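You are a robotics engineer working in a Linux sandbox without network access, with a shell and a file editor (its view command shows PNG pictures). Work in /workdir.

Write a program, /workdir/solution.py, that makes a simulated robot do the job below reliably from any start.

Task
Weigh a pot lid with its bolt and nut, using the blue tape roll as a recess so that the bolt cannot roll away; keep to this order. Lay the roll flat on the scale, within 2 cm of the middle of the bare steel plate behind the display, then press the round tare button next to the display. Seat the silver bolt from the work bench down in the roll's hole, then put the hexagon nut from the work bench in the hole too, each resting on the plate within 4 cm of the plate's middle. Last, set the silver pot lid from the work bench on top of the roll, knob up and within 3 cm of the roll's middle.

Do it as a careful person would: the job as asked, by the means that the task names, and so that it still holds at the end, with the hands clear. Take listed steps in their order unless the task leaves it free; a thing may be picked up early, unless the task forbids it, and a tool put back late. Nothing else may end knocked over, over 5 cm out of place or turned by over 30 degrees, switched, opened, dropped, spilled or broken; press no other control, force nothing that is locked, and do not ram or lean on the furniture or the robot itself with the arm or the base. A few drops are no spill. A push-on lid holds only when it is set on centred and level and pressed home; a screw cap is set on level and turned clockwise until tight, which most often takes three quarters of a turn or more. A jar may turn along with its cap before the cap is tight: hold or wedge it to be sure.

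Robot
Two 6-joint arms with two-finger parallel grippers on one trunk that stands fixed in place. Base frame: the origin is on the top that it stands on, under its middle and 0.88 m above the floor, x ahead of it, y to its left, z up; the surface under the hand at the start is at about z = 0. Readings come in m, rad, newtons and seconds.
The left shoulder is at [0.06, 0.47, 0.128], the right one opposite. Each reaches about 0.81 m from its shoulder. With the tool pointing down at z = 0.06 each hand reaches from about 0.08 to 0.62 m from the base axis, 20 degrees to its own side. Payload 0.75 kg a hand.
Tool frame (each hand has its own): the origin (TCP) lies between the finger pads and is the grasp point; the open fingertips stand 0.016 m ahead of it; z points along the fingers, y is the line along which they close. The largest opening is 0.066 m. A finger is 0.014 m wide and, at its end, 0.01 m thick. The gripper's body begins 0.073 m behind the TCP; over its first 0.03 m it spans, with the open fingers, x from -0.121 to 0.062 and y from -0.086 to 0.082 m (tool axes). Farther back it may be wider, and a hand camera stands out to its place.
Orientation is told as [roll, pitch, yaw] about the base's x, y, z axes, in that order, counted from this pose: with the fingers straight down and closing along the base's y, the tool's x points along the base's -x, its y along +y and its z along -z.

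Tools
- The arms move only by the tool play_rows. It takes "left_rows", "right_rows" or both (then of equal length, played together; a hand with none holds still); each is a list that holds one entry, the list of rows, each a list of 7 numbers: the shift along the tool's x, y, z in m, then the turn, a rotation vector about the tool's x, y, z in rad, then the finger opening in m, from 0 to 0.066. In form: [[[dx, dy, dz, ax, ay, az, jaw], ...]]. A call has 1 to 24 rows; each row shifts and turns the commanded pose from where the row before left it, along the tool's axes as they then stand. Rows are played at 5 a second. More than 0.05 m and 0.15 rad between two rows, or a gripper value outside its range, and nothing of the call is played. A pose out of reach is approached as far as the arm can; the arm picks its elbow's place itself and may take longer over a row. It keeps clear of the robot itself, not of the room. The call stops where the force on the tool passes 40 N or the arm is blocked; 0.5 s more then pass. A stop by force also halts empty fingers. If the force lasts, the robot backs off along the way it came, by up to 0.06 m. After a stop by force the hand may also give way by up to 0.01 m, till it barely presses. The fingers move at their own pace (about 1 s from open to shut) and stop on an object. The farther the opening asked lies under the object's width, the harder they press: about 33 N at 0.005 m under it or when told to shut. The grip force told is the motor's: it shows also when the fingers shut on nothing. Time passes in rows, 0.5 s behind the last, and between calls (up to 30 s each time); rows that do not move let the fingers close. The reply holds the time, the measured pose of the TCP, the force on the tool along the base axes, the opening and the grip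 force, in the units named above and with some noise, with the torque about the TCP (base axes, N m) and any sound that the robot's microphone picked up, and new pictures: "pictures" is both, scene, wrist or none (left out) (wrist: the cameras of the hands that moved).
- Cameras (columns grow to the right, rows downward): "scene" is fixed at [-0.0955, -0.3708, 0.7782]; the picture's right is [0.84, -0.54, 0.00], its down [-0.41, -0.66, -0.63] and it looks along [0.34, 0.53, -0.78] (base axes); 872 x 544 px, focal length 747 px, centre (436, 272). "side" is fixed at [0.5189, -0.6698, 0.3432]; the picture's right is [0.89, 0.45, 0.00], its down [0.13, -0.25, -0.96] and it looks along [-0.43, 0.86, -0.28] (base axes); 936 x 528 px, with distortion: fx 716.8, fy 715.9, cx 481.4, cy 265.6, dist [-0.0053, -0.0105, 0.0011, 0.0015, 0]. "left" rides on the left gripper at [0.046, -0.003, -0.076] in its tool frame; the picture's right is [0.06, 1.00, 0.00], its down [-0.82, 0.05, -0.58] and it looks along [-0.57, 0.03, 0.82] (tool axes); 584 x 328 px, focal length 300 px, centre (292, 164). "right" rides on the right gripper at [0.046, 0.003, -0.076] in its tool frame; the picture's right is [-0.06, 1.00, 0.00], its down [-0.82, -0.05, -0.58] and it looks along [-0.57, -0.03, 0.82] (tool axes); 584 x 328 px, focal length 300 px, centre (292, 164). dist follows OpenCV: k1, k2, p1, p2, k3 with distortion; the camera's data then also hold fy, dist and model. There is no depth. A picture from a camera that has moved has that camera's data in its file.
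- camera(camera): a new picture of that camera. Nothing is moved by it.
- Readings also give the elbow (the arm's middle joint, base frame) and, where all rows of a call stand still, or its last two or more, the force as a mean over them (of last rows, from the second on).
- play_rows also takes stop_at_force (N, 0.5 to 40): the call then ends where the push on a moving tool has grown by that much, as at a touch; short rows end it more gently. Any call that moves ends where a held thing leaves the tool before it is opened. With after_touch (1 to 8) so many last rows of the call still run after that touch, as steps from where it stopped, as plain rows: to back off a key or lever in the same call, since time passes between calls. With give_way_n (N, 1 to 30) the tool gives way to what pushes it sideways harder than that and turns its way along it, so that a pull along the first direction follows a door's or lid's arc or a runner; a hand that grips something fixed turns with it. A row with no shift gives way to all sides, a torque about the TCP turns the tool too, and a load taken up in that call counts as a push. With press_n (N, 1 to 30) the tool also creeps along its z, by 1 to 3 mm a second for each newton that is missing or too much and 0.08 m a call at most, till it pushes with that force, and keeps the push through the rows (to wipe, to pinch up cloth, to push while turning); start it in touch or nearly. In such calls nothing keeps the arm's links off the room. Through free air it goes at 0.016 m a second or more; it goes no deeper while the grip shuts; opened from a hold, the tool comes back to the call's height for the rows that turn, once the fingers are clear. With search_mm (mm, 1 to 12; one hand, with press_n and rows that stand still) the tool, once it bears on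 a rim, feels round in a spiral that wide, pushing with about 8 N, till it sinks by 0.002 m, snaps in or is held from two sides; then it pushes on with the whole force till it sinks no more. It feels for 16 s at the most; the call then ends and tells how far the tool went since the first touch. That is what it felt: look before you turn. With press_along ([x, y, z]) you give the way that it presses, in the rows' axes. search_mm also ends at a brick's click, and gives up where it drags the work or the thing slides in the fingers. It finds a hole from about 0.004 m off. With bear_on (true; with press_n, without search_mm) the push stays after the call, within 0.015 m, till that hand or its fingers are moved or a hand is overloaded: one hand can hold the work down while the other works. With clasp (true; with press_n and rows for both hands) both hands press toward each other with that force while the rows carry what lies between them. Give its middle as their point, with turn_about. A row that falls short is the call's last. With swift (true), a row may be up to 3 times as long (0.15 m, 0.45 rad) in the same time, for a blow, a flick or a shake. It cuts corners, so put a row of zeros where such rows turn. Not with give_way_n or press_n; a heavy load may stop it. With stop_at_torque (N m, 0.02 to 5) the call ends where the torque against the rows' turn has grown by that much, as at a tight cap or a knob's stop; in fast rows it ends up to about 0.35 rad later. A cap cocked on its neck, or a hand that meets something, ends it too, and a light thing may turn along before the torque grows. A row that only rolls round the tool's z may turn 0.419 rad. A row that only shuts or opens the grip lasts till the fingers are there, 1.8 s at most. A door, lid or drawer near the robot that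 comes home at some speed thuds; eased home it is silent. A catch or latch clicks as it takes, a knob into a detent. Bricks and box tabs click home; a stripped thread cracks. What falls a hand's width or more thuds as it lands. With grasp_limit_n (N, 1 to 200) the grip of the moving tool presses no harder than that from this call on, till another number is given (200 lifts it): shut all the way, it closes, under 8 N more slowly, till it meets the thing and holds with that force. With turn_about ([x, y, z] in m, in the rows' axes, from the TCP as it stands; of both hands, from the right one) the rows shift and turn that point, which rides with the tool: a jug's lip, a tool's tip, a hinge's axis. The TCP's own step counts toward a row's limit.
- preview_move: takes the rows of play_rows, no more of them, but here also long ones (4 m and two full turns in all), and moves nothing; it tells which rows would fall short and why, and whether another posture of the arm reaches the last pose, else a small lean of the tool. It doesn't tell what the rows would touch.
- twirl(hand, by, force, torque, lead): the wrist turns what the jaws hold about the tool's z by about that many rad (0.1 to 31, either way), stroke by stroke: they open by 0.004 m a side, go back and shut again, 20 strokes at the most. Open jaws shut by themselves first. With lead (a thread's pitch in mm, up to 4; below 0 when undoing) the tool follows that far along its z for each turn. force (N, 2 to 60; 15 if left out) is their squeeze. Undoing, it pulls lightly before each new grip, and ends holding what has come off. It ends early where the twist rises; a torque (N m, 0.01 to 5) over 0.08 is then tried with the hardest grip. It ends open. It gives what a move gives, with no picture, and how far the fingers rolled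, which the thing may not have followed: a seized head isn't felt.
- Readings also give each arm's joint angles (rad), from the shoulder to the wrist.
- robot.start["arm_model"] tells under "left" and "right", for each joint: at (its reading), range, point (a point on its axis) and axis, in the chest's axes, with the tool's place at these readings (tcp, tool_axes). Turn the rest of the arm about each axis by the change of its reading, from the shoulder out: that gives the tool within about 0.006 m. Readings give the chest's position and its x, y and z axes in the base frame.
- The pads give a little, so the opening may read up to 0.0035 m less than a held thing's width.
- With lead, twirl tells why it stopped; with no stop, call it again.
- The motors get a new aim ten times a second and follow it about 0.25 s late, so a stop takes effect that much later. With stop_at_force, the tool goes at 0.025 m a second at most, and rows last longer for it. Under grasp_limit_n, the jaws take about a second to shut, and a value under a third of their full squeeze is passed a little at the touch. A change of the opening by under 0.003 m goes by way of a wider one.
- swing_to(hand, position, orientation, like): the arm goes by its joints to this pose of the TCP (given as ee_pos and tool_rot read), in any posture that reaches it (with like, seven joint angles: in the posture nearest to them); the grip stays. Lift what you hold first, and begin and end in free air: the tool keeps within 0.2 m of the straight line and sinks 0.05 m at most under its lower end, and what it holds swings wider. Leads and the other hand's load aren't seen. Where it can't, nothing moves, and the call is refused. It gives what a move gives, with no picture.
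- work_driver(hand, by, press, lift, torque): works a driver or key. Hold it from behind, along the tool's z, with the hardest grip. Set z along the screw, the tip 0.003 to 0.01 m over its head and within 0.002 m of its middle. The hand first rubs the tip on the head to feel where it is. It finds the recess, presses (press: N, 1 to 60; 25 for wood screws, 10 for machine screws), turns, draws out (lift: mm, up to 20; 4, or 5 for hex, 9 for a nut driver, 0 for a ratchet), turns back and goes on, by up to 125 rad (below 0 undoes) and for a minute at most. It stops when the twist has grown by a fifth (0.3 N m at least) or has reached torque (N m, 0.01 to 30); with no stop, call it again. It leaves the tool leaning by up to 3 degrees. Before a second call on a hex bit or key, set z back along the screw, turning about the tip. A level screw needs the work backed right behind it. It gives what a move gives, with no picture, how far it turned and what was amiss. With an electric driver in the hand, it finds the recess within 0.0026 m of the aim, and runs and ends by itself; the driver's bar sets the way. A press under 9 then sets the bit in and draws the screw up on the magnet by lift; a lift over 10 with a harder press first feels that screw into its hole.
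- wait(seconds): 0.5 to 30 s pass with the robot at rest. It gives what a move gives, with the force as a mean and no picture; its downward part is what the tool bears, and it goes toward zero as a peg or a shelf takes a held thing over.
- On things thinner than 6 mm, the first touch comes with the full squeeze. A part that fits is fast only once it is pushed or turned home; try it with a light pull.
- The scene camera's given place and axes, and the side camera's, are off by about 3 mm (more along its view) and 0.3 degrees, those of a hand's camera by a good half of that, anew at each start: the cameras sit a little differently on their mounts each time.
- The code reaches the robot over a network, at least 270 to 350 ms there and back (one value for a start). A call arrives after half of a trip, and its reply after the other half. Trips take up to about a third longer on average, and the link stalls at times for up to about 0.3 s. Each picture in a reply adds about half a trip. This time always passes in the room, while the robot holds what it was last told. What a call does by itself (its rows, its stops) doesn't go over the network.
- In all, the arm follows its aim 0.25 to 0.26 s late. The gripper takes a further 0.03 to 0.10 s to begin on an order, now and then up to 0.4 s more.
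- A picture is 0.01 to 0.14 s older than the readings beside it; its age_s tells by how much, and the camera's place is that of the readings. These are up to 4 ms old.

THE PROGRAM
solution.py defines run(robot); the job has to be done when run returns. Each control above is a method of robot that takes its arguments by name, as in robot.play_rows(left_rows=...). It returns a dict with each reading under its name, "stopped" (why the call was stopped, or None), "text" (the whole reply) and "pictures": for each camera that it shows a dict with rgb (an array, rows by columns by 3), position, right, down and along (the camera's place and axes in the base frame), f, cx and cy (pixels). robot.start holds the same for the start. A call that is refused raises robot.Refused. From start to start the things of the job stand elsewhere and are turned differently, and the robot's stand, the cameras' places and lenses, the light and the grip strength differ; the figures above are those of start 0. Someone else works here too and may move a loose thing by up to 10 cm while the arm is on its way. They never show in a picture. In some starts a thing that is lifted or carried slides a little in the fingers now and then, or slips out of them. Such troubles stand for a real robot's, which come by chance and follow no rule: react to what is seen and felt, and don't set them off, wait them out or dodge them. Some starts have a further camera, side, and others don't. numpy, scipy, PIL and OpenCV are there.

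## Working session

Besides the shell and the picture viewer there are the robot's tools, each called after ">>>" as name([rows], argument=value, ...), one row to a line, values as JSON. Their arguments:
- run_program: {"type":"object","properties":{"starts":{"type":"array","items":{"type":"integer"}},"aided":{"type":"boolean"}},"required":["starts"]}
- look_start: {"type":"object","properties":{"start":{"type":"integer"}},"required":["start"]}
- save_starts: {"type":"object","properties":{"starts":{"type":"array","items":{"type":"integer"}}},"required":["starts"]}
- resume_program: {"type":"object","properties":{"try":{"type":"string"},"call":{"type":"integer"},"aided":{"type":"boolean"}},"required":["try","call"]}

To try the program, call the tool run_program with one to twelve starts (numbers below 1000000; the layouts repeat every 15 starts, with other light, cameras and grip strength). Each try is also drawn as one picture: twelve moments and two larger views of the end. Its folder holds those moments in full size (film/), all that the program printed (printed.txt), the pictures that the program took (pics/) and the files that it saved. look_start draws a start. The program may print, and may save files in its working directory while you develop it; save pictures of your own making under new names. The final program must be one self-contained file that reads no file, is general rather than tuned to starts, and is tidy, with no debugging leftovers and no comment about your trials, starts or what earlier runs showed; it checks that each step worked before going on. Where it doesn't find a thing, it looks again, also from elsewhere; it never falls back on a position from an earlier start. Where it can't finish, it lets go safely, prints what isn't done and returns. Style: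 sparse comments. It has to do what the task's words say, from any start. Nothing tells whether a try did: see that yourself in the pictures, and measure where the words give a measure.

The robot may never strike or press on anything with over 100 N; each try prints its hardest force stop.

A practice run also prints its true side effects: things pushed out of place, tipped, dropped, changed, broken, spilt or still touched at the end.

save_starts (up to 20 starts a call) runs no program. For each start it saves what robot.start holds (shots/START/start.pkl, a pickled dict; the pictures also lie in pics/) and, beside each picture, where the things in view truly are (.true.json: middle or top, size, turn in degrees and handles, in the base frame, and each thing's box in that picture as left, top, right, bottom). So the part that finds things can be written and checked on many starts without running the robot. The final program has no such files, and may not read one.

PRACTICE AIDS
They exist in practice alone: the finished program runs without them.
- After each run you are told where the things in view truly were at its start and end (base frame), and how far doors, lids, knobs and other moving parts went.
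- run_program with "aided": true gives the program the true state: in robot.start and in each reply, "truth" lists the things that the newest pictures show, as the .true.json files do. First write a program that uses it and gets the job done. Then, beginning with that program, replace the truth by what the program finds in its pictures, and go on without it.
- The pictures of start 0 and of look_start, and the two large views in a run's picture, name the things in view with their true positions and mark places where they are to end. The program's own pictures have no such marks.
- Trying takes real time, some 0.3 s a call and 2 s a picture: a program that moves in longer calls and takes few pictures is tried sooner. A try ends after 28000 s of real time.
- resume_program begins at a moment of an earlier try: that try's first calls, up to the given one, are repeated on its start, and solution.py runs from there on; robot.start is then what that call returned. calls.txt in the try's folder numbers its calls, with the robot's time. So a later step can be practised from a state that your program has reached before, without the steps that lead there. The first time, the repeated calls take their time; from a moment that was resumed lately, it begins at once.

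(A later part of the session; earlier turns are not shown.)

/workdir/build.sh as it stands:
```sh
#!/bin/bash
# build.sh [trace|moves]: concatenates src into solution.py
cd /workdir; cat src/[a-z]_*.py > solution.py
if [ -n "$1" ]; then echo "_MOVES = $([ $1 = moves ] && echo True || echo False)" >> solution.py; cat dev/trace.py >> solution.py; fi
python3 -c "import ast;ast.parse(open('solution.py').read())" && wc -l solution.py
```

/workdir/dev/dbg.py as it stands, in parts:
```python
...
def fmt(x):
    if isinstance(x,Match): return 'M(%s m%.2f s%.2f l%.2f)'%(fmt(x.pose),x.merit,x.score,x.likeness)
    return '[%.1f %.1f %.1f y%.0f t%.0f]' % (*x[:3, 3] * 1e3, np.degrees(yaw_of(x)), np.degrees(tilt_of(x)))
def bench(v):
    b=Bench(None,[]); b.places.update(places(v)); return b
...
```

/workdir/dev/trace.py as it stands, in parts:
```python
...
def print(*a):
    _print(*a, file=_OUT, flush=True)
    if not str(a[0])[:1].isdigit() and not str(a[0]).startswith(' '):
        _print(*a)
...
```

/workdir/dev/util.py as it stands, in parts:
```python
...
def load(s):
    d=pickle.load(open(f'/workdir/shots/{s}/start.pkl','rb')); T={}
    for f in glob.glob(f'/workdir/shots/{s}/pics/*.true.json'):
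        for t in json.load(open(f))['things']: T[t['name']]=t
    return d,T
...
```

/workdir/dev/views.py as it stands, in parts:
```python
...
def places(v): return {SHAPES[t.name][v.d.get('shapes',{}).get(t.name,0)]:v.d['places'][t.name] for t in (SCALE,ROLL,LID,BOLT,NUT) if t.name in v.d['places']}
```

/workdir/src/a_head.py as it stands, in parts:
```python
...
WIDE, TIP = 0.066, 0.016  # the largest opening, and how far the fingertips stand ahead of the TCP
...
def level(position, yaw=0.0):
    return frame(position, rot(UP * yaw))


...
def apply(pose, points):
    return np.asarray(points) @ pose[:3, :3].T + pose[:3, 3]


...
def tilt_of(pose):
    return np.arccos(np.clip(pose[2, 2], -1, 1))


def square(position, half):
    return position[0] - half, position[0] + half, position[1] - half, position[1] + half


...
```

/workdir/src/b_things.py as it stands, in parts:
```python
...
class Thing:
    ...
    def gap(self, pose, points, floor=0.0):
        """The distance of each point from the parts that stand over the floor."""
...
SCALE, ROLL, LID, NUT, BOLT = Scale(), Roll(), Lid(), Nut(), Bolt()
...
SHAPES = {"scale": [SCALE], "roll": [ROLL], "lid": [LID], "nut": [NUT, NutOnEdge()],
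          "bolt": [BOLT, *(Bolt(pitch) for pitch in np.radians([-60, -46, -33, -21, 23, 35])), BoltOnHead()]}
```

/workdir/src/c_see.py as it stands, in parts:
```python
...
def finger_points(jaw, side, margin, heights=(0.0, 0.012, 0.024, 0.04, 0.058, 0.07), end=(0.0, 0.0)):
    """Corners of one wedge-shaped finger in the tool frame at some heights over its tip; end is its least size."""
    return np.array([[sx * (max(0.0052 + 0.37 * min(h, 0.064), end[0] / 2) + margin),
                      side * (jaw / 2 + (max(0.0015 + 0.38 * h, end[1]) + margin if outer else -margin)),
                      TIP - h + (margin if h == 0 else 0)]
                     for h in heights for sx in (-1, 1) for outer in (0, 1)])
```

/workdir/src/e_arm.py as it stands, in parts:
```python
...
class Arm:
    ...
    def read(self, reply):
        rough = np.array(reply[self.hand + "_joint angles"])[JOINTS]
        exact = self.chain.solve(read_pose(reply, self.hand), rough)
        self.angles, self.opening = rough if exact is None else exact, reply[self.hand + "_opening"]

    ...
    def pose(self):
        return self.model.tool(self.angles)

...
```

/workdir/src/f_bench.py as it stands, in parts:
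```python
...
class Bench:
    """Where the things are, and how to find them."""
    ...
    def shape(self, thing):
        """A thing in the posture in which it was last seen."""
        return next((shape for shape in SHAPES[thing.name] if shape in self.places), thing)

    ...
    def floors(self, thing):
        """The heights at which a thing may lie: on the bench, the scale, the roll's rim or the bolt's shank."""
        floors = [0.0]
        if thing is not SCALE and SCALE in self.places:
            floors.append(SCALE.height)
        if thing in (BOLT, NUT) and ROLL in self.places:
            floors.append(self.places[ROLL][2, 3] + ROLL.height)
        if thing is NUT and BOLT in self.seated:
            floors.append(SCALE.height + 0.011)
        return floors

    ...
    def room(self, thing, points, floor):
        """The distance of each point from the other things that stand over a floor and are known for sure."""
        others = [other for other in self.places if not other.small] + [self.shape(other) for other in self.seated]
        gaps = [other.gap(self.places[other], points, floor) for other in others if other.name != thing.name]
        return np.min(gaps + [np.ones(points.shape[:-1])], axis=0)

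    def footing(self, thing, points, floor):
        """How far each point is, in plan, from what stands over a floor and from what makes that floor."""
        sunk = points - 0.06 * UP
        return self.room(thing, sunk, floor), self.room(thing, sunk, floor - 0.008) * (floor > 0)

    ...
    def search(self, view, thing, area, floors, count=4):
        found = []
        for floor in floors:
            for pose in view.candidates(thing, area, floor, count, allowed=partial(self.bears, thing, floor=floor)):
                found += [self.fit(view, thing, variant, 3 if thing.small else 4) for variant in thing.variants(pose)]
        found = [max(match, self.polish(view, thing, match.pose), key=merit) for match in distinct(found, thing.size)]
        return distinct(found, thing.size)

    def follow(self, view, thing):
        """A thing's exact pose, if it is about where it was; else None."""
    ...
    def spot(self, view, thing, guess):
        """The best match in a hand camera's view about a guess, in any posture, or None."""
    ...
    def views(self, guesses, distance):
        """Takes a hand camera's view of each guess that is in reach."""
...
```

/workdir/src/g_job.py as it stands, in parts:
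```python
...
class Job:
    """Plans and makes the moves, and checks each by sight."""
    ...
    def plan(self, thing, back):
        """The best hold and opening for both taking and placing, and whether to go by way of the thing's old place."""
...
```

```bash
cd /workdir; sed -i 's/np.radians(\[-60, -46, -33, -21, 23, 35\])/np.radians([-60, -46, -35, -26, -18, 23, 35])/' src/b_things.py; grep -n "np.radians(\[-60" src/b_things.py | awk '{print length($0)": "$0}'; cd dev; head -c 1300 t29.py; echo; echo ------; head -c 1200 t31.py
```

```text
118: 227:          "bolt": [BOLT, *(Bolt(pitch) for pitch in np.radians([-60, -46, -35, -26, -18, 23, 35])), BoltOnHead()]}
from dbg import *
V=views('018_start52'); d,T=load(7)
class R: start=d
for k in (21,23,25,27):
    job=Job(R); job.places.update(places(V[k+1])); job.homes['bolt']=level([.2385,-.1617,0],-1.24)
    for use_true in (0,1):
        if use_true: job.places[BOLT]=level([.2855,-.1247,0],np.radians(171))
        t=time.time(); hold,jaw,back=job.plan(BOLT,False)
        true=level([.2855,-.1247,0],np.radians(171))
        tool=job.places[BOLT]@hold.grip
        pts=apply(tool,np.vstack([finger_points(jaw,s,0,np.r_[0:.031:.005],(.014,.01)) for s in(-1,1)]))
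        print(k,fmt(job.places[BOLT]),hold.arm.hand,np.round(apply(hold.grip,[0,0,TIP])*1e3,1),'lean',round(180-np.degrees(tilt_of(tool))),jaw,back,'gap',round(SCALE.gap(job.places[SCALE],pts).min()*1e3,1),'tip in true',np.round(apply(inverse(true)@tool,[0,0,TIP])*1e3,1),round(time.time()-t,1))
t=time.time(); job.homes.clear(); job.places[BOLT]=level([.33,-.035,.018],0); job.bench.seated=[BOLT]; hold,jaw,back=job.plan(NUT,False); print(hold.arm.hand,np.round(apply(hold.grip,[0,0,TIP])*1e3,1),time.time()-t)

------
from dbg import *
import sys
from multiprocessing import Pool
cv2.setNumThreads(1)
def one(run):
    out=[]
    for k,v in enumerate(views(run)):
        if not v.d['hand'] or 'find:nut' not in v.d['tag'] or 'nut' not in v.d['truth']: continue
        b=bench(v); b.seated=[BOLT]
        tr=v.d['truth']['nut']; c=np.array(tr['centre'])+v.d['off']
        if apart(frame(c),b.places[ROLL])>.06 or not v.shows(c[None])[0] or BOLT not in b.places: continue
        for o in (ROLL,BOLT): b.follow(v,o)
        m=b.spot(v,NUT,b.places[ROLL][:3,3])
        out.append((run,k,SHAPES['nut'].index(m.thing),m.merit,np.linalg.norm(m.pose[:3,3]+UP*m.thing.height/2-c)*1e3,fmt(m),np.round(c*1e3),tr['tilt']))
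        if len(out)>3: break
    return out
if __name__=='__main__':
    runs=[os.path.basename(os.path.dirname(p)) for p in sorted(glob.glob('/workdir/runs/0[12]*/views.pkl')) if os.path.basename(os.path.dirname(p))[:3] in ('014','015','017','018','020')]
    R=[r for o in Pool(2).map(one,runs,1) for r in o]
    good=[r for r in R if r[4]<4]
    print(len(R),'views; good',len(good),'merit pct',np.percentile([r[3] for r in good],[0,10,50]).round(2))
    for r in R:
        if r[4]>=4 or r[3]<.58: 
```

```bash
cd /workdir/dev; cat > t37.py <<'E'
from dbg import *
V=views('027_start123'); d,T=load(3)
class R: start=d
for k in (30,32,34):
    job=Job(R); job.places.update(places(V[k])); job.homes['nut']=level([.219,.165,0],-.4); job.bench.seated=[BOLT]
    s=job.bench.shape(NUT); hold,jaw,back=job.plan(s,False); tool=job.places[s]@hold.grip
    pts=apply(tool,np.vstack([finger_points(jaw,x,0,np.r_[0:.031:.005],(.014,.01)) for x in(-1,1)]))
    print(k,fmt(job.places[s]),hold.arm.hand,hold.width,np.round(apply(hold.grip,[0,0,TIP])*1e3,1),'lean',round(180-np.degrees(tilt_of(tool))),jaw,back,'gap',round(ROLL.gap(job.places[ROLL],pts).min()*1e3,1))
E
python3 t37.py; OMP_NUM_THREADS=1 OPENBLAS_NUM_THREADS=1 timeout 540 python3 t31.py 2>&1 | sed -E 's/np.float(64|32)\(([^)]*)\)/\2/g' | cut -c1-150 | head -20
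```

```text
30 [265.9 -3.7 18.0 y29 t0] left 0.018 [0.  3.5 4.1] lean 24 0.026 True gap 0.1
32 [265.2 -4.5 18.0 y30 t0] left 0.018 [0.  3.5 3.4] lean 16 0.034 True gap 3.8
34 [265.8 -4.5 18.0 y27 t0] left 0.018 [0.  3.5 4.1] lean 24 0.034 True gap 2.7
63 views; good 46 merit pct [0.47 0.53 0.67]
014_start32 V24 sh0 m0.76 err 4.1 M([333.7 -50.0 20.6 y45 t0] m0.76 s0.88 l0.80) true [334. -53.  22.] t0
015_start36 V38 sh0 m0.47 err 1.7 M([279.4 -41.5 41.5 y16 t0] m0.47 s0.58 l0.73) true [279. -42.  47.] t0
015_start36 V43 sh0 m0.55 err 0.6 M([294.8 -55.1 18.1 y44 t0] m0.55 s0.70 l0.70) true [294. -55.  22.] t0
015_start37 V39 sh0 m0.57 err 0.8 M([316.8 1.5 18.3 y34 t0] m0.57 s0.72 l0.70) true [316.   1.  22.] t180
015_start38 V36 sh0 m0.50 err 0.7 M([305.2 35.4 18.2 y-1 t0] m0.50 s0.64 l0.70) true [305.  35.  22.] t180
015_start40 V38 sh1 m0.51 err 0.6 M([312.7 -70.3 17.8 y103 t0] m0.51 s0.55 l0.91) true [313. -70.  26.] t90
018_start53 V37 sh0 m0.42 err 36.3 M([288.9 37.3 17.3 y-2 t0] m0.42 s0.53 l0.70) true [322.  52.  26.] t90
018_start53 V38 sh1 m0.44 err 33.1 M([291.3 38.9 17.9 y56 t0] m0.44 s0.55 l0.70) true [322.  52.  26.] t90
018_start53 V39 sh1 m0.41 err 31.1 M([293.0 40.2 17.6 y58 t0] m0.41 s0.52 l0.70) true [322.  52.  26.] t90
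018_start54 V38 sh0 m0.56 err 0.7 M([304.9 -11.2 18.0 y34 t0] m0.56 s0.71 l0.70) true [305. -11.  22.] t180
018_start54 V39 sh0 m0.58 err 0.6 M([304.1 -10.8 17.6 y34 t0] m0.58 s0.73 l0.70) true [305. -11.  22.] t180
018_start56 V38 sh1 m0.55 err 1.9 M([317.3 36.8 19.3 y164 t0] m0.55 s0.69 l0.70) true [318.  36.  26.] t90
018_start56 V39 sh1 m0.36 err 27.6 M([296.6 19.2 18.2 y19 t0] m0.36 s0.46 l0.70) true [318.  36.  26.] t90
018_start56 V40 sh1 m0.54 err 0.8 M([319.1 36.4 18.4 y164 t0] m0.54 s0.68 l0.70) true [318.  36.  26.] t90
018_start58 V40 sh0 m0.39 err 34.3 M([315.9 -45.6 29.7 y49 t0] m0.39 s0.49 l0.70) true [323. -13.  26.] t90
018_start58 V41 sh1 m0.34 err 21.9 M([313.0 -32.6 17.9 y26 t0] m0.34 s0.43 l0.70) true [323. -13.  26.] t90
018_start58 V42 sh1 m0.48 err 43.8 M([293.5 -45.6 19.0 y121 t0] m0.48 s0.61 l0.70) true [323. -13.  26.] t90
018_start58 V45 sh0 m0.43 err 19.7 M([309.5 -27.1 18.1 y44 t0] m0.43 s0.55 l0.70) true [323. -13.  26.] t90
018_start59 V46 sh1 m0.47 err 102.5 M([389.4 -55.8 18.6 y172 t0] m0.47 s0.59 l0.70) true [308.   6.  26.] t90
```

```bash
cd /workdir; ./build.sh trace; cat >> solution.py <<'E'
_NOSIDE=0.5
_DROPS={'bolt':[(.015,.035),(.003,.03)],'nut':[(.062,.08),(.062,.08),(.04,.075)]}
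E
```

```text
1565 solution.py
```

>>> run_program(starts=[130,131,132,133,134,135,136,137], aided=true)

```text
start 130: the program ran to its end; ended at 858 s after 299 calls; force stops 0; side effects: none; picture: runs/028_start130/film.png
truly, at the start (base frame, m): masking tape middle [0.329, -0.281, 0.013], turned -35.0 degrees; kitchen scale pan top [0.323, -0.081, 0.018], turned -90.0 degrees; kitchen scale tare button middle [0.219, -0.136, 0.019], slid to -0.0 (shut 0.0, open 0.002); bolt middle [0.195, -0.213, 0.009], turned -157.0 degrees; nut middle [0.238, 0.069, 0.004], turned -44.0 degrees; metal lid middle [0.35, 0.12, 0.031], turned -90.0 degrees; kitchen scale middle [0.305, -0.081, 0.009], turned -90.0 degrees; copper drum middle [0.588, -0.239, 0.072], turned -70.0 degrees; sanding block middle [0.27, 0.27, 0.015], turned -10.0 degrees; copper drum middle [0.62, -0.558, 0.072], turned -20.0 degrees; hand brush middle [0.4, 0.37, 0.039], turned -87.0 degrees
truly, at the end (base frame, m): masking tape middle [0.321, -0.079, 0.031], turned -34.0 degrees; kitchen scale pan top [0.323, -0.081, 0.018], turned -90.0 degrees; kitchen scale tare button middle [0.219, -0.136, 0.019], slid to -0.0 (shut 0.0, open 0.002); bolt middle [0.307, -0.081, 0.023], turned 120.0 degrees; nut middle [0.337, -0.061, 0.022], turned 106.0 degrees; metal lid middle [0.321, -0.079, 0.058], turned -60.0 degrees; degreaser bottle trigger middle [0.375, 0.609, 0.18], turned to -0.0 degrees (shut 0.0, open 20.0); polish tin middle [0.265, 0.42, 0.014], turned -80.0 degrees; degreaser bottle middle [0.385, 0.58, 0.112], turned -70.0 degrees; hand brush middle [0.4, 0.37, 0.039], turned -87.0 degrees; sanding block middle [0.27, 0.27, 0.015], turned -10.0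 degrees; index card middle [0.25, 0.6, 0.001], turned -86.0 degrees; ink pad middle [0.143, 0.625, 0.008], turned 0.0 degrees; pot handle middle [0.046, 0.653, 0.008], turned -81.0 degrees; steel parts dish middle [0.235, 0.76, 0.021], turned -90.0 degrees; pot handle middle [-0.018, 0.649, 0.008], turned -90.0 degrees
truly, parts that move: kitchen scale tare button slides from 0 (shut) to 2 (open) mm: -0 at the start, -0 to 2 on the way, -0 at the end; degreaser bottle trigger turns from 0 (shut) to 20 (open) degrees: -0 at the start, -0 to -0 on the way, -0 at the end
CAMERAS scene right left side
bolt: it is no longer there
DROP bolt at 28 mm
bolt: dropped on purpose
nut: it slipped out of the fingers
DROP nut at 76 mm
nut: dropped on purpose
DROP nut at 68 mm
nut: dropped on purpose
Done.
END calls 299 time 858 real 1771

start 131: the program ran to its end; ended at 874 s after 336 calls; force stops 0; side effects: none; picture: runs/028_start131/film.png
truly, at the start (base frame, m): masking tape middle [0.327, -0.199, 0.013], turned 63.0 degrees; kitchen scale pan top [0.323, 0.019, 0.018], turned -90.0 degrees; kitchen scale tare button middle [0.219, -0.036, 0.019], slid to -0.0 (shut 0.0, open 0.002); bolt middle [0.206, -0.183, 0.009], turned -109.0 degrees; nut middle [0.239, 0.273, 0.004], turned 150.0 degrees; metal lid middle [0.356, 0.211, 0.031], turned 2.0 degrees; kitchen scale middle [0.305, 0.019, 0.009], turned -90.0 degrees; copper drum middle [0.588, -0.139, 0.072], turned -70.0 degrees; sanding block middle [0.27, 0.37, 0.015], turned -10.0 degrees; hand brush middle [0.4, 0.47, 0.039], turned -87.0 degrees
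truly, at the end (base frame, m): masking tape middle [0.32, 0.016, 0.031], turned 75.0 degrees; kitchen scale pan top [0.323, 0.019, 0.018], turned -90.0 degrees; kitchen scale tare button middle [0.219, -0.036, 0.019], slid to -0.0 (shut 0.0, open 0.002); bolt middle [0.313, 0.022, 0.024], turned -146.0 degrees; nut middle [0.31, 0.04, 0.026], turned 49.0 degrees; metal lid middle [0.32, 0.014, 0.058], turned 3.0 degrees; sanding block middle [0.27, 0.37, 0.015], turned -10.0 degrees; polish tin middle [0.265, 0.52, 0.014], turned -80.0 degrees; hand brush middle [0.4, 0.47, 0.039], turned -87.0 degrees; degreaser bottle trigger middle [0.375, 0.709, 0.18], turned to -0.0 degrees (shut 0.0, open 20.0); degreaser bottle middle [0.385, 0.68, 0.112], turned -70.0 degrees; index card middle [0.25, 0.7, 0.001], turned -86.0 degrees; ink pad middle [0.143, 0.725, 0.008], turned 0.0 degrees; copper drum middle [0.6, 0.49, 0.072], turned -90.0 degrees; copper drum middle [0.62, -0.458, 0.072], turned -20.0 degrees
truly, parts that move: kitchen scale tare button slides from 0 (shut) to 2 (open) mm: -0 at the start, -0 to 2 on the way, -0 at the end; degreaser bottle trigger turns from 0 (shut) to 20 (open) degrees: -0 at the start, -0 to -0 on the way, -0 at the end
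CAMERAS scene right left
DROP bolt at 18 mm
bolt: dropped on purpose
DROP bolt at 11 mm
bolt: dropped on purpose
DROP nut at 67 mm
nut: dropped on purpose
DROP nut at 71 mm
nut: dropped on purpose
DROP nut at 46 mm
nut: dropped on purpose
Done.
END calls 336 time 874 real 1655

start 132: the program ran to its end; ended at 988 s after 282 calls; force stops 0; side effects: none; picture: runs/028_start132/film.png
truly, at the start (base frame, m): masking tape middle [0.321, -0.25, 0.013], turned -160.0 degrees; kitchen scale pan top [0.323, -0.081, 0.018], turned -90.0 degrees; kitchen scale tare button middle [0.219, -0.136, 0.019], slid to -0.0 (shut 0.0, open 0.002); bolt middle [0.206, -0.27, 0.009], turned 114.0 degrees; nut middle [0.188, 0.028, 0.004], turned 175.0 degrees; metal lid middle [0.35, 0.12, 0.031], turned -90.0 degrees; kitchen scale middle [0.305, -0.081, 0.009], turned -90.0 degrees; sanding block middle [0.27, 0.27, 0.015], turned -10.0 degrees; copper drum middle [0.588, -0.239, 0.072], turned -70.0 degrees; hand brush middle [0.4, 0.37, 0.039], turned -87.0 degrees
truly, at the end (base frame, m): masking tape middle [0.321, -0.081, 0.031], turned -161.0 degrees; kitchen scale pan top [0.323, -0.081, 0.018], turned -90.0 degrees; kitchen scale tare button middle [0.219, -0.136, 0.019], slid to -0.0 (shut 0.0, open 0.002); bolt middle [0.302, -0.085, 0.039], turned -105.0 degrees; nut middle [0.283, -0.044, 0.051], turned 159.0 degrees; metal lid middle [0.35, 0.12, 0.031], turned -90.0 degrees; degreaser bottle trigger middle [0.375, 0.609, 0.18], turned to -0.0 degrees (shut 0.0, open 20.0); polish tin middle [0.265, 0.42, 0.014], turned -80.0 degrees; degreaser bottle middle [0.385, 0.58, 0.112], turned -70.0 degrees; hand brush middle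 [0.4, 0.37, 0.039], turned -87.0 degrees; sanding block middle [0.27, 0.27, 0.015], turned -10.0 degrees; index card middle [0.25, 0.6, 0.001], turned -86.0 degrees; ink pad middle [0.143, 0.625, 0.008], turned 0.0 degrees; copper drum middle [0.6, 0.39, 0.072], turned -90.0 degrees; rubber stamp middle [0.385, 0.73, 0.039], turned -90.0 degrees; steel parts dish middle [0.235, 0.76, 0.021], turned -90.0 degrees
truly, parts that move: kitchen scale tare button slides from 0 (shut) to 2 (open) mm: -0 at the start, -0 to 2 on the way, -0 at the end; degreaser bottle trigger turns from 0 (shut) to 20 (open) degrees: -0 at the start, -0 to -0 on the way, -0 at the end
CAMERAS scene right left
DROP bolt at 32 mm
bolt: dropped on purpose
DROP bolt at 24 mm
bolt: dropped on purpose
DROP nut at 75 mm
nut: dropped on purpose
DROP nut at 66 mm
nut: dropped on purpose
Stopped: the nut was not found. Not done: nut in the roll, lid on the roll.
END calls 282 time 988 real 2144

start 133: the program ran to its end; ended at 1311 s after 378 calls; force stops 0; side effects: none; picture: runs/028_start133/film.png
truly, at the start (base frame, m): masking tape middle [0.331, -0.214, 0.013], turned -164.0 degrees; kitchen scale pan top [0.323, -0.031, 0.018], turned -90.0 degrees; kitchen scale tare button middle [0.219, -0.086, 0.019], slid to -0.0 (shut 0.0, open 0.002); bolt middle [0.213, -0.194, 0.009], turned 90.0 degrees; nut middle [0.237, 0.181, 0.004], turned 119.0 degrees; metal lid middle [0.35, 0.17, 0.031], turned -90.0 degrees; copper drum middle [0.588, -0.189, 0.072], turned -70.0 degrees; kitchen scale middle [0.305, -0.031, 0.009], turned -90.0 degrees; sanding block middle [0.27, 0.32, 0.015], turned -10.0 degrees; hand brush middle [0.4, 0.42, 0.039], turned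 -87.0 degrees; copper drum middle [0.62, -0.508, 0.072], turned -20.0 degrees
truly, at the end (base frame, m): masking tape middle [0.32, -0.034, 0.031], turned -168.0 degrees; kitchen scale pan top [0.323, -0.031, 0.018], turned -90.0 degrees; kitchen scale tare button middle [0.219, -0.086, 0.019], slid to -0.0 (shut 0.0, open 0.002); bolt middle [0.317, -0.024, 0.026], turned 31.0 degrees; nut middle [0.306, 0.011, 0.051], turned -45.0 degrees; metal lid middle [0.35, 0.17, 0.031], turned -90.0 degrees; polish tin middle [0.265, 0.47, 0.014], turned -80.0 degrees; sanding block middle [0.27, 0.32, 0.015], turned -10.0 degrees; hand brush middle [0.4, 0.42, 0.039], turned -87.0 degrees; degreaser bottle middle [0.385, 0.63, 0.112], turned -70.0 degrees; index card middle [0.25, 0.65, 0.001], turned -86.0 degrees; ink pad middle [0.143, 0.675, 0.008], turned 0.0 degrees; copper drum middle [0.6, 0.44, 0.072], turned -90.0 degrees; pot handle middle [0.046, 0.703, 0.008], turned -81.0 degrees; copper drum middle [0.62, -0.508, 0.072], turned -20.0 degrees
truly, parts that move: kitchen scale tare button slides from 0 (shut) to 2 (open) mm: -0 at the start, -0 to 2 on the way, -0 at the end
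CAMERAS scene right left
DROP bolt at 33 mm
bolt: dropped on purpose
DROP bolt at 24 mm
bolt: dropped on purpose
nut: it is no longer there
DROP nut at 64 mm
nut: dropped on purpose
nut: it is no longer there
nut: it is no longer there
DROP nut at 65 mm
nut: dropped on purpose
Stopped: the nut was not found. Not done: nut in the roll, lid on the roll.
END calls 378 time 1311 real 2661

start 134: the program ran to its end; ended at 984 s after 356 calls; force stops 0; side effects: none; picture: runs/028_start134/film.png
truly, at the start (base frame, m): masking tape middle [0.336, -0.199, 0.013], turned -172.0 degrees; kitchen scale pan top [0.323, -0.031, 0.018], turned -90.0 degrees; kitchen scale tare button middle [0.219, -0.086, 0.019], slid to -0.0 (shut 0.0, open 0.002); bolt middle [0.205, -0.23, 0.009], turned 49.0 degrees; nut middle [0.231, 0.217, 0.004], turned -2.0 degrees; metal lid middle [0.35, 0.17, 0.031], turned -90.0 degrees; kitchen scale middle [0.305, -0.031, 0.009], turned -90.0 degrees; copper drum middle [0.588, -0.189, 0.072], turned -70.0 degrees; copper drum middle [0.62, -0.508, 0.072], turned -20.0 degrees; sanding block middle [0.27, 0.32, 0.015], turned -10.0 degrees; hand brush middle [0.4, 0.42, 0.039], turned -87.0 degrees
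truly, at the end (base frame, m): masking tape middle [0.32, -0.036, 0.031], turned -180.0 degrees; kitchen scale pan top [0.323, -0.032, 0.018], turned -90.0 degrees; kitchen scale tare button middle [0.219, -0.087, 0.019], slid to -0.0 (shut 0.0, open 0.002); bolt middle [0.315, -0.031, 0.024], turned -149.0 degrees; nut middle [0.311, -0.013, 0.022], turned -75.0 degrees; metal lid middle [0.321, -0.037, 0.058], turned -91.0 degrees; polish tin middle [0.265, 0.47, 0.014], turned -80.0 degrees; sanding block middle [0.27, 0.32, 0.015], turned -10.0 degrees; hand brush middle [0.4, 0.42, 0.039], turned -87.0 degrees; degreaser bottle middle [0.385, 0.63, 0.112], turned -70.0 degrees; index card middle [0.25, 0.65, 0.001], turned -86.0 degrees; ink pad middle [0.143, 0.675, 0.008], turned 0.0 degrees; copper drum middle [0.6, 0.44, 0.072], turned -90.0 degrees; pot handle middle [0.046, 0.703, 0.008], turned -81.0 degrees; copper drum middle [0.62, -0.508, 0.072], turned -20.0 degrees
truly, parts that move: kitchen scale tare button slides from 0 (shut) to 2 (open) mm: -0 at the start, -0 to 2 on the way, -0 at the end
CAMERAS scene right left
bolt: it slipped out of the fingers
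DROP bolt at 26 mm
bolt: dropped on purpose
bolt: it slipped out of the fingers
bolt: it slipped out of the fingers
DROP nut at 73 mm
nut: dropped on purpose
DROP nut at 72 mm
nut: dropped on purpose
DROP nut at 46 mm
nut: dropped on purpose
Done.
END calls 356 time 984 real 2279

start 135: the program ran to its end; ended at 1045 s after 286 calls; force stops 0; side effects: none; picture: runs/028_start135/film.png
truly, at the start (base frame, m): masking tape middle [0.34, -0.16, 0.013], turned -90.0 degrees; kitchen scale pan top [0.323, 0.019, 0.018], turned -90.0 degrees; kitchen scale tare button middle [0.219, -0.036, 0.019], slid to -0.0 (shut 0.0, open 0.002); bolt middle [0.228, -0.146, 0.009], turned 22.0 degrees; nut middle [0.237, 0.224, 0.004], turned 120.0 degrees; metal lid middle [0.35, 0.22, 0.031], turned -90.0 degrees; kitchen scale middle [0.305, 0.019, 0.009], turned -90.0 degrees; sanding block middle [0.27, 0.37, 0.015], turned -10.0 degrees; copper drum middle [0.588, -0.139, 0.072], turned -70.0 degrees; hand brush middle [0.4, 0.47, 0.039], turned -87.0 degrees
truly, at the end (base frame, m): masking tape middle [0.322, 0.019, 0.031], turned -105.0 degrees; kitchen scale pan top [0.323, 0.019, 0.018], turned -90.0 degrees; kitchen scale tare button middle [0.219, -0.036, 0.019], slid to -0.0 (shut 0.0, open 0.002); bolt middle [0.326, 0.028, 0.027], turned 20.0 degrees; nut middle [0.305, 0.065, 0.051], turned 120.0 degrees; metal lid middle [0.35, 0.22, 0.031], turned -90.0 degrees; sanding block middle [0.27, 0.37, 0.015], turned -10.0 degrees; polish tin middle [0.265, 0.52, 0.014], turned -80.0 degrees; hand brush middle [0.4, 0.47, 0.039], turned -87.0 degrees; degreaser bottle trigger middle [0.375, 0.709, 0.18], turned to -0.0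 degrees (shut 0.0, open 20.0); degreaser bottle middle [0.385, 0.68, 0.112], turned -70.0 degrees; index card middle [0.25, 0.7, 0.001], turned -86.0 degrees; ink pad middle [0.143, 0.725, 0.008], turned 0.0 degrees; copper drum middle [0.6, 0.49, 0.072], turned -90.0 degrees; copper drum middle [0.62, -0.458, 0.072], turned -20.0 degrees
truly, parts that move: kitchen scale tare button slides from 0 (shut) to 2 (open) mm: -0 at the start, -0 to 2 on the way, -0 at the end; degreaser bottle trigger turns from 0 (shut) to 20 (open) degrees: -0 at the start, -0 to -0 on the way, -0 at the end
CAMERAS scene right left side
DROP bolt at 21 mm
bolt: dropped on purpose
DROP bolt at 9 mm
bolt: dropped on purpose
DROP nut at 71 mm
nut: dropped on purpose
DROP nut at 70 mm
nut: dropped on purpose
Stopped: the nut was not found. Not done: nut in the roll, lid on the roll.
END calls 286 time 1045 real 2197

start 136: the program ran to its end; ended at 1636 s after 416 calls; force stops 0; side effects: none; picture: runs/028_start136/film.png
truly, at the start (base frame, m): masking tape middle [0.332, -0.29, 0.013], turned -119.0 degrees; kitchen scale pan top [0.323, -0.081, 0.018], turned -90.0 degrees; kitchen scale tare button middle [0.219, -0.136, 0.019], slid to -0.0 (shut 0.0, open 0.002); bolt middle [0.182, -0.258, 0.009], turned 148.0 degrees; nut middle [0.208, 0.027, 0.004], turned 74.0 degrees; metal lid middle [0.35, 0.12, 0.031], turned -90.0 degrees; kitchen scale middle [0.305, -0.081, 0.009], turned -90.0 degrees; sanding block middle [0.27, 0.27, 0.015], turned -10.0 degrees; copper drum middle [0.588, -0.239, 0.072], turned -70.0 degrees; hand brush middle [0.4, 0.37, 0.039], turned -87.0 degrees
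truly, at the end (base frame, m): masking tape middle [0.322, -0.081, 0.031], turned -120.0 degrees; kitchen scale pan top [0.323, -0.081, 0.018], turned -90.0 degrees; kitchen scale tare button middle [0.219, -0.136, 0.019], slid to -0.0 (shut 0.0, open 0.002); bolt middle [0.319, -0.093, 0.024], turned 172.0 degrees; nut middle [0.322, -0.07, 0.022], turned 150.0 degrees; metal lid middle [0.323, -0.082, 0.058], turned -75.0 degrees; degreaser bottle trigger middle [0.375, 0.609, 0.18], turned to -0.0 degrees (shut 0.0, open 20.0); polish tin middle [0.265, 0.42, 0.014], turned -80.0 degrees; degreaser bottle middle [0.385, 0.58, 0.112], turned -70.0 degrees; hand brush middle [0.4, 0.37, 0.039], turned -87.0 degrees; sanding block middle [0.27, 0.27, 0.015], turned -10.0 degrees; index card middle [0.25, 0.6, 0.001], turned -86.0 degrees; ink pad middle [0.143, 0.625, 0.008], turned 0.0 degrees; copper drum middle [0.6, 0.39, 0.072], turned -90.0 degrees; rubber stamp middle [0.385, 0.73, 0.039], turned -90.0 degrees; steel parts dish middle [0.235, 0.76, 0.021], turned -90.0 degrees
truly, parts that move: kitchen scale tare button slides from 0 (shut) to 2 (open) mm: -0 at the start, -0 to 2 on the way, -0 at the end; degreaser bottle trigger turns from 0 (shut) to 20 (open) degrees: -0 at the start, -0 to -0 on the way, -0 at the end
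CAMERAS scene right left side
DROP bolt at 19 mm
bolt: dropped on purpose
bolt: it is no longer there
bolt: it is no longer there
bolt: it is no longer there
bolt: it is no longer there
bolt: it is no longer there
bolt: the grasp missed
bolt: the grasp missed
DROP bolt at 8 mm
bolt: dropped on purpose
DROP nut at 68 mm
nut: dropped on purpose
DROP nut at 79 mm
nut: dropped on purpose
nut: the grasp missed
DROP nut at 50 mm
nut: dropped on purpose
nut: it slipped out of the fingers
Done.
END calls 416 time 1636 real 3777

start 137: the program ran to its end; ended at 999 s after 334 calls; force stops 0; side effects: none; picture: runs/028_start137/film.png
truly, at the start (base frame, m): masking tape middle [0.311, -0.214, 0.013], turned -94.0 degrees; kitchen scale pan top [0.323, -0.031, 0.018], turned -90.0 degrees; kitchen scale tare button middle [0.219, -0.086, 0.019], slid to -0.0 (shut 0.0, open 0.002); bolt middle [0.191, -0.207, 0.009], turned -44.0 degrees; nut middle [0.24, 0.094, 0.004], turned 171.0 degrees; metal lid middle [0.35, 0.17, 0.031], turned -90.0 degrees; kitchen scale middle [0.305, -0.031, 0.009], turned -90.0 degrees; sanding block middle [0.27, 0.32, 0.015], turned -10.0 degrees; copper drum middle [0.588, -0.189, 0.072], turned -70.0 degrees; hand brush middle [0.4, 0.42, 0.039], turned -87.0 degrees; copper drum middle [0.62, -0.508, 0.072], turned -20.0 degrees
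truly, at the end (base frame, m): masking tape middle [0.321, -0.034, 0.031], turned -84.0 degrees; kitchen scale pan top [0.323, -0.031, 0.018], turned -90.0 degrees; kitchen scale tare button middle [0.219, -0.086, 0.019], slid to -0.0 (shut 0.0, open 0.002); bolt middle [0.318, -0.025, 0.026], turned 31.0 degrees; nut middle [0.303, -0.012, 0.022], turned 120.0 degrees; metal lid middle [0.322, -0.036, 0.058], turned -90.0 degrees; polish tin middle [0.265, 0.47, 0.014], turned -80.0 degrees; sanding block middle [0.27, 0.32, 0.015], turned -10.0 degrees; hand brush middle [0.4, 0.42, 0.039], turned -87.0 degrees; degreaser bottle trigger middle [0.375, 0.659, 0.18], turned to -0.0 degrees (shut 0.0, open 20.0); degreaser bottle middle [0.385, 0.63, 0.112], turned -70.0 degrees; index card middle [0.25, 0.65, 0.001], turned -86.0 degrees; ink pad middle [0.143, 0.675, 0.008], turned 0.0 degrees; copper drum middle [0.6, 0.44, 0.072], turned -90.0 degrees; pot handle middle [0.046, 0.703, 0.008], turned -81.0 degrees; copper drum middle [0.62, -0.508, 0.072], turned -20.0 degrees
truly, parts that move: kitchen scale tare button slides from 0 (shut) to 2 (open) mm: -0 at the start, -0 to 2 on the way, -0 at the end; degreaser bottle trigger turns from 0 (shut) to 20 (open) degrees: -0 at the start, -0 to -0 on the way, -0 at the end
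CAMERAS scene right left
DROP bolt at 32 mm
bolt: dropped on purpose
bolt: it is no longer there
bolt: it slipped out of the fingers
DROP nut at 62 mm
nut: dropped on purpose
DROP nut at 75 mm
nut: dropped on purpose
DROP nut at 47 mm
nut: dropped on purpose
Done.
END calls 334 time 999 real 2427
```

```bash
cd /workdir; cp backup/solution_v2.py solution.py
awk '/DROP bolt at 24/{f=1} f' runs/028_start132/trace.txt | grep -E "bolt|MOVED" | cut -c1-150 | head -6; echo; awk '/DROP bolt at 19/{f=1} f' runs/028_start136/trace.txt | grep -E "(spot|follow) V[0-9]+ bolt|MOVED|!!" | cut -c1-150 | head -16; for s in 132 133 135; do tac runs/028_start$s/trace.txt | awk '{print} /DROP nut/{exit}' | tac | grep -E "spot V[0-9]+ nut" | head -2 | cut -c1-130; done
```

```text
DROP bolt at 24 mm
   MOVED 131 bolt [0.304, -0.098, 0.067] -> [0.302, -0.085, 0.039] tilt 27
bolt: dropped on purpose
138 spot V22 bolt -> M0([307.2 -85.6 18.9 y-91 t0] m0.74 l0.91) true [301.7 -85.8 30.5 y-105 t0] t27
138 in_place bolt -> True true [301.7 -85.8 30.5 y-105 t0] t27
   MOVED 152 nut [0.277, -0.039, 0.069] -> [0.165, 0.063, 0.008] tilt 92

   MOVED 86 bolt [0.304, -0.088, 0.07] -> [0.3, -0.092, 0.042] tilt 39
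87 place  !! dropped on purpose
93 spot V18 bolt -> M2([212.6 10.0 0.3 y-51 t0] m0.53 l1.00) true [295.7 -89.9 33.5 y-158 t0] t39
96 follow V19 bolt2 -> None M2([212.6 11.2 -0.0 y-60 t0] m0.13 l0.00) true [295.7 -89.9 33.5 y-158 t0] t39
96 pick (right bolt2 [8.9 0.0 49.1 y-180 lean8]) 0.0295 !! it is no longer there
99 spot V20 bolt -> M4([327.7 31.5 0.2 y-170 t0] m0.31 l0.69) true [295.7 -89.9 33.5 y-158 t0] t39
101 spot V21 bolt -> M0([218.7 -20.2 18.1 y-4 t0] m0.33 l0.71) true [295.7 -89.9 33.5 y-158 t0] t39
103 spot V22 bolt -> M1([205.2 18.8 0.6 y-57 t0] m0.42 l1.00) true [295.7 -89.9 33.5 y-158 t0] t39
107 spot V23 bolt -> M0([223.6 -95.9 18.3 y-0 t0] m0.32 l0.60) true [295.7 -89.9 33.5 y-158 t0] t39
109 spot V24 bolt -> M0([289.7 -83.3 41.6 y-107 t0] m0.60 l0.97) true [295.7 -89.9 33.5 y-158 t0] t39
113 follow V25 bolt -> None M0([285.4 -86.0 41.4 y-116 t0] m0.22 l0.70) true [295.7 -89.9 33.5 y-158 t0] t39
113 pick (right bolt [-0.8 -0.0 20.6 y-180 lean8]) 0.0295 !! it is no longer there
115 spot V26 bolt -> M0([289.7 -93.4 40.9 y18 t0] m0.47 l0.70) true [295.7 -89.9 33.5 y-158 t0] t39
117 spot V27 bolt -> M2([216.2 11.4 -0.6 y-55 t0] m0.51 l1.00) true [295.7 -89.9 33.5 y-158 t0] t39
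120 follow V28 bolt2 -> None M2([215.0 12.3 -0.0 y-52 t0] m0.13 l0.00) true [295.7 -89.9 33.5 y-158 t0] t39
120 pick (right bolt2 [13.3 -0.0 49.1 y-180 lean8]) 0.0295 !! it is no longer there
208 spot V31 nut -> M0([289.0 -43.7 42.0 y-2 t0] m0.29 l0.70) true [282.7 -44.8 47.0 y159 t0] t90
210 spot V32 nut -> M1([287.3 -33.9 17.5 y159 t0] m0.37 l0.70) true [282.7 -44.8 47.0 y159 t0] t90
299 spot V51 nut -> M1([282.4 -30.0 18.8 y74 t0] m0.36 l0.70) true [303.4 10.7 47.0 y-45 t0] t90
301 spot V52 nut -> M0([333.3 -7.9 28.7 y6 t0] m0.34 l0.70) true [303.4 10.7 47.0 y-45 t0] t90
205 spot V33 nut -> M1([294.3 34.8 18.3 y77 t0] m0.34 l0.70) true [304.3 62.8 47.0 y120 t0] t90
207 spot V34 nut -> M1([304.4 33.7 18.1 y26 t0] m0.36 l0.70) true [304.3 62.8 47.0 y120 t0] t90
```

```bash
cd /workdir; for f in runs/0*/trace.txt; do awk -v f=$(basename $(dirname $f)) '/MOVED/{m=$0; n=NR} /^(bolt|nut|lid|roll): it slipped/{print f, $1, (NR-n<8? m : "-")}' $f; done | sed 's/   */ /g; s/MOVED [0-9]* //' | cut -c1-120; ls runs/0*/trace.txt | wc -l
```

```text
011_start6 bolt: bolt [0.199, -0.279, 0.073] -> [0.244, -0.183, 0.019] tilt 38
014_start34 bolt: -
014_start34 lid: -
014_start34 lid: -
015_start41 bolt: -
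017_start44 roll: -
017_start51 roll: -
017_start51 lid: -
018_start52 bolt: -
018_start56 lid: -
018_start57 bolt: -
020_start70 bolt: -
020_start71 lid: -
020_start71 lid: -
020_start71 lid: -
024_start89 bolt: -
027_start121 lid: -
027_start122 bolt: -
027_start122 bolt: -
027_start126 lid: -
028_start130 nut: -
028_start134 bolt: -
028_start134 bolt: -
028_start134 bolt: -
028_start136 nut: -
028_start137 bolt: -
96
```

```bash
cd /workdir; python3 - <<'E'
import glob,re,os
import numpy as np
for f in sorted(glob.glob('runs/0*/trace.txt')):
    L=open(f).read().split('\n'); out=[]
    for i,l in enumerate(L):
        m=re.match(r'(bolt|nut|lid|roll): it slipped',l)
        if not m: continue
        n=m.group(1); tr=lambda s:np.array(re.search(r'true \[(\S+) (\S+) (\S+)',s).groups(),float)
        try:
            a=next(x for x in L[i::-1] if re.match(r'\d+ pick',x) and 'true [' in x); b=next(x for x in L[i:] if re.match(r'\d+ spot V\d+ '+n,x) and 'true [' in x)
            c=next(x for x in L[i::-1] if '!! it slipped' in x)
            out.append('%s +%dcalls moved %.0f z%.0f'%(n,int(c.split()[0])-int(a.split()[0]),np.linalg.norm((tr(a)-tr(b))[:2]),tr(b)[2]))
        except Exception as e: out.append(n+' ?')
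    if out: print(f.split('/')[1][:3],f.split('start')[1].split('/')[0],'; '.join(out))
E
```

```text
011 6 bolt ?
014 34 bolt +1calls moved 6 z-2; lid +3calls moved 113 z23; lid +4calls moved 200 z27
015 41 bolt +2calls moved 29 z-2
017 44 roll +1calls moved 7 z10
017 51 roll +2calls moved 97 z18; lid +3calls moved 49 z28
018 52 bolt +2calls moved 62 z-2
018 56 lid +1calls moved 3 z0
018 57 bolt +2calls moved 36 z0
020 70 bolt +2calls moved 108 z-4
020 71 lid +1calls moved 7 z0; lid +3calls moved 93 z22; lid +1calls moved 8 z0
024 89 bolt +1calls moved 19 z-2
027 121 lid +1calls moved 3 z0
027 122 bolt +1calls moved 25 z20; bolt +2calls moved 30 z16
027 126 lid +1calls moved 1 z0
028 130 nut +2calls moved 65 z0
028 134 bolt +1calls moved 32 z-2; bolt +1calls moved 13 z-0; bolt +2calls moved 50 z-2
028 136 nut +6calls moved 147 z18
028 137 bolt +1calls moved 12 z-0
```

```bash
cd /workdir; python3 - <<'E'
p='src/f_bench.py'
s=open(p).read()
s=s.replace('''        if thing in (BOLT, NUT) and ROLL in self.places:''','''        if thing in (BOLT, *SHAPES["nut"]) and ROLL in self.places:''')
open(p,'w').write(s)
E
cd dev; cat > t38.py <<'E'
from dbg import *
for run,ks in (('028_start132',(31,32,33)),('028_start133',(51,52,53)),('028_start135',(33,34,35))):
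    V=views(run)
    for k in ks:
        v=V[k]; b=bench(v); b.seated=[BOLT]; c=v.d['truth']['nut']['centre']+v.d['off']
        m=b.spot(v,NUT,b.places[b.shape(NUT)][:3,3]); print(run[-3:],k,SHAPES['nut'].index(m.thing),fmt(m),np.round(c*1e3))
for run,k in (('028_start132',22),('015_start40',25),('015_start41',22),('013_start25',22)):
    v=views(run)[k]; c=v.d['truth']['bolt']['centre']+v.d['off']
    b=Bench(None,[]); b.places.update({t:v.d['places'][t.name] for t in (SCALE,ROLL,LID)}); b.follow(v,ROLL); print(run,np.round(c*1e3),v.d['truth']['bolt']['yaw'])
    for i in (0,3,4,5):
        s=SHAPES['bolt'][i]; m=max(b.search(v,s,square(c,.02),[.018]),key=merit); body=apply(m.pose,s.body)
        print('  ',i,fmt(m),'room %.1f plan %.1f'%(b.room(s,body,m.pose[2,3]).min()*1e3,b.footing(s,body,m.pose[2,3])[0].min()*1e3))
E
OMP_NUM_THREADS=1 python3 t38.py
```

```text
132 31 1 M([282.4 -43.5 42.5 y158 t0] m0.47 s0.55 l0.79) [283. -45.  51.]
132 32 1 M([287.3 -33.9 17.5 y159 t0] m0.37 s0.47 l0.70) [283. -45.  51.]
132 33 1 M([294.4 -80.6 18.5 y68 t0] m0.41 s0.53 l0.70) [283. -45.  51.]
133 51 1 M([303.2 11.6 43.5 y132 t0] m0.52 s0.64 l0.73) [303.  11.  51.]
133 52 1 M([304.2 10.9 41.6 y138 t0] m0.50 s0.59 l0.78) [303.  11.  51.]
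133 53 1 M([302.7 12.8 43.0 y134 t0] m0.57 s0.68 l0.77) [303.  11.  51.]
135 33 1 M([304.7 63.4 43.0 y118 t0] m0.53 s0.66 l0.72) [304.  63.  51.]
135 34 1 M([305.3 62.4 42.8 y120 t0] m0.55 s0.68 l0.74) [304.  63.  51.]
135 35 1 M([304.4 63.7 41.5 y122 t0] m0.50 s0.61 l0.74) [304.  63.  51.]
028_start132 [302. -86.  39.] -105.0
   0 M([307.2 -85.6 18.9 y-91 t0] m0.74 s0.79 l0.91) room 4.2 plan 4.4
   3 M([301.8 -83.1 17.9 y-108 t0] m0.46 s0.74 l0.91) room 8.9 plan 3.6
   4 M([303.0 -84.9 17.4 y-104 t0] m0.60 s0.80 l0.95) room 5.3 plan 2.3
   5 M([303.9 -86.1 17.7 y-100 t0] m0.54 s0.77 l0.98) room 1.4 plan 1.6
015_start40 [335. -79.  38.] 33.0
   0 M([337.4 -80.3 19.0 y27 t0] m0.63 s0.74 l0.99) room 1.3 plan 1.6
   3 M([334.9 -79.7 18.2 y32 t0] m0.43 s0.86 l0.88) room 11.6 plan 8.9
   4 M([335.9 -79.5 18.5 y31 t0] m0.42 s0.87 l0.84) room 7.2 plan 5.8
   5 M([337.6 -79.0 18.7 y30 t0] m0.55 s0.86 l0.88) room 2.4 plan 2.6
015_start41 [309.   9.  38.] -79.0
   0 M([311.9 11.6 17.4 y-69 t0] m0.72 s0.77 l0.91) room 6.9 plan 7.0
   3 M([303.9 10.6 18.0 y-89 t0] m0.37 s0.61 l0.99) room 9.7 plan 4.3
   4 M([305.8 9.5 17.4 y-85 t0] m0.43 s0.64 l0.93) room 5.7 plan 3.1
   5 M([308.1 8.9 18.5 y-79 t0] m0.47 s0.72 l0.90) room 3.2 plan 3.2
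013_start25 [ 262. -118.   39.] -168.0
   0 M([268.6 -115.3 16.6 y-171 t0] m0.37 s0.59 l0.94) room -9.1 plan -9.0
   3 M([262.0 -116.1 17.2 y8 t0] m0.41 s0.46 l0.97) room 6.6 plan -1.5
   4 M([274.2 -114.2 17.5 y-173 t0] m0.28 s0.55 l0.93) room -8.6 plan -8.5
   5 M([273.4 -114.5 17.5 y-173 t0] m0.32 s0.60 l0.94) room -8.7 plan -8.7
```

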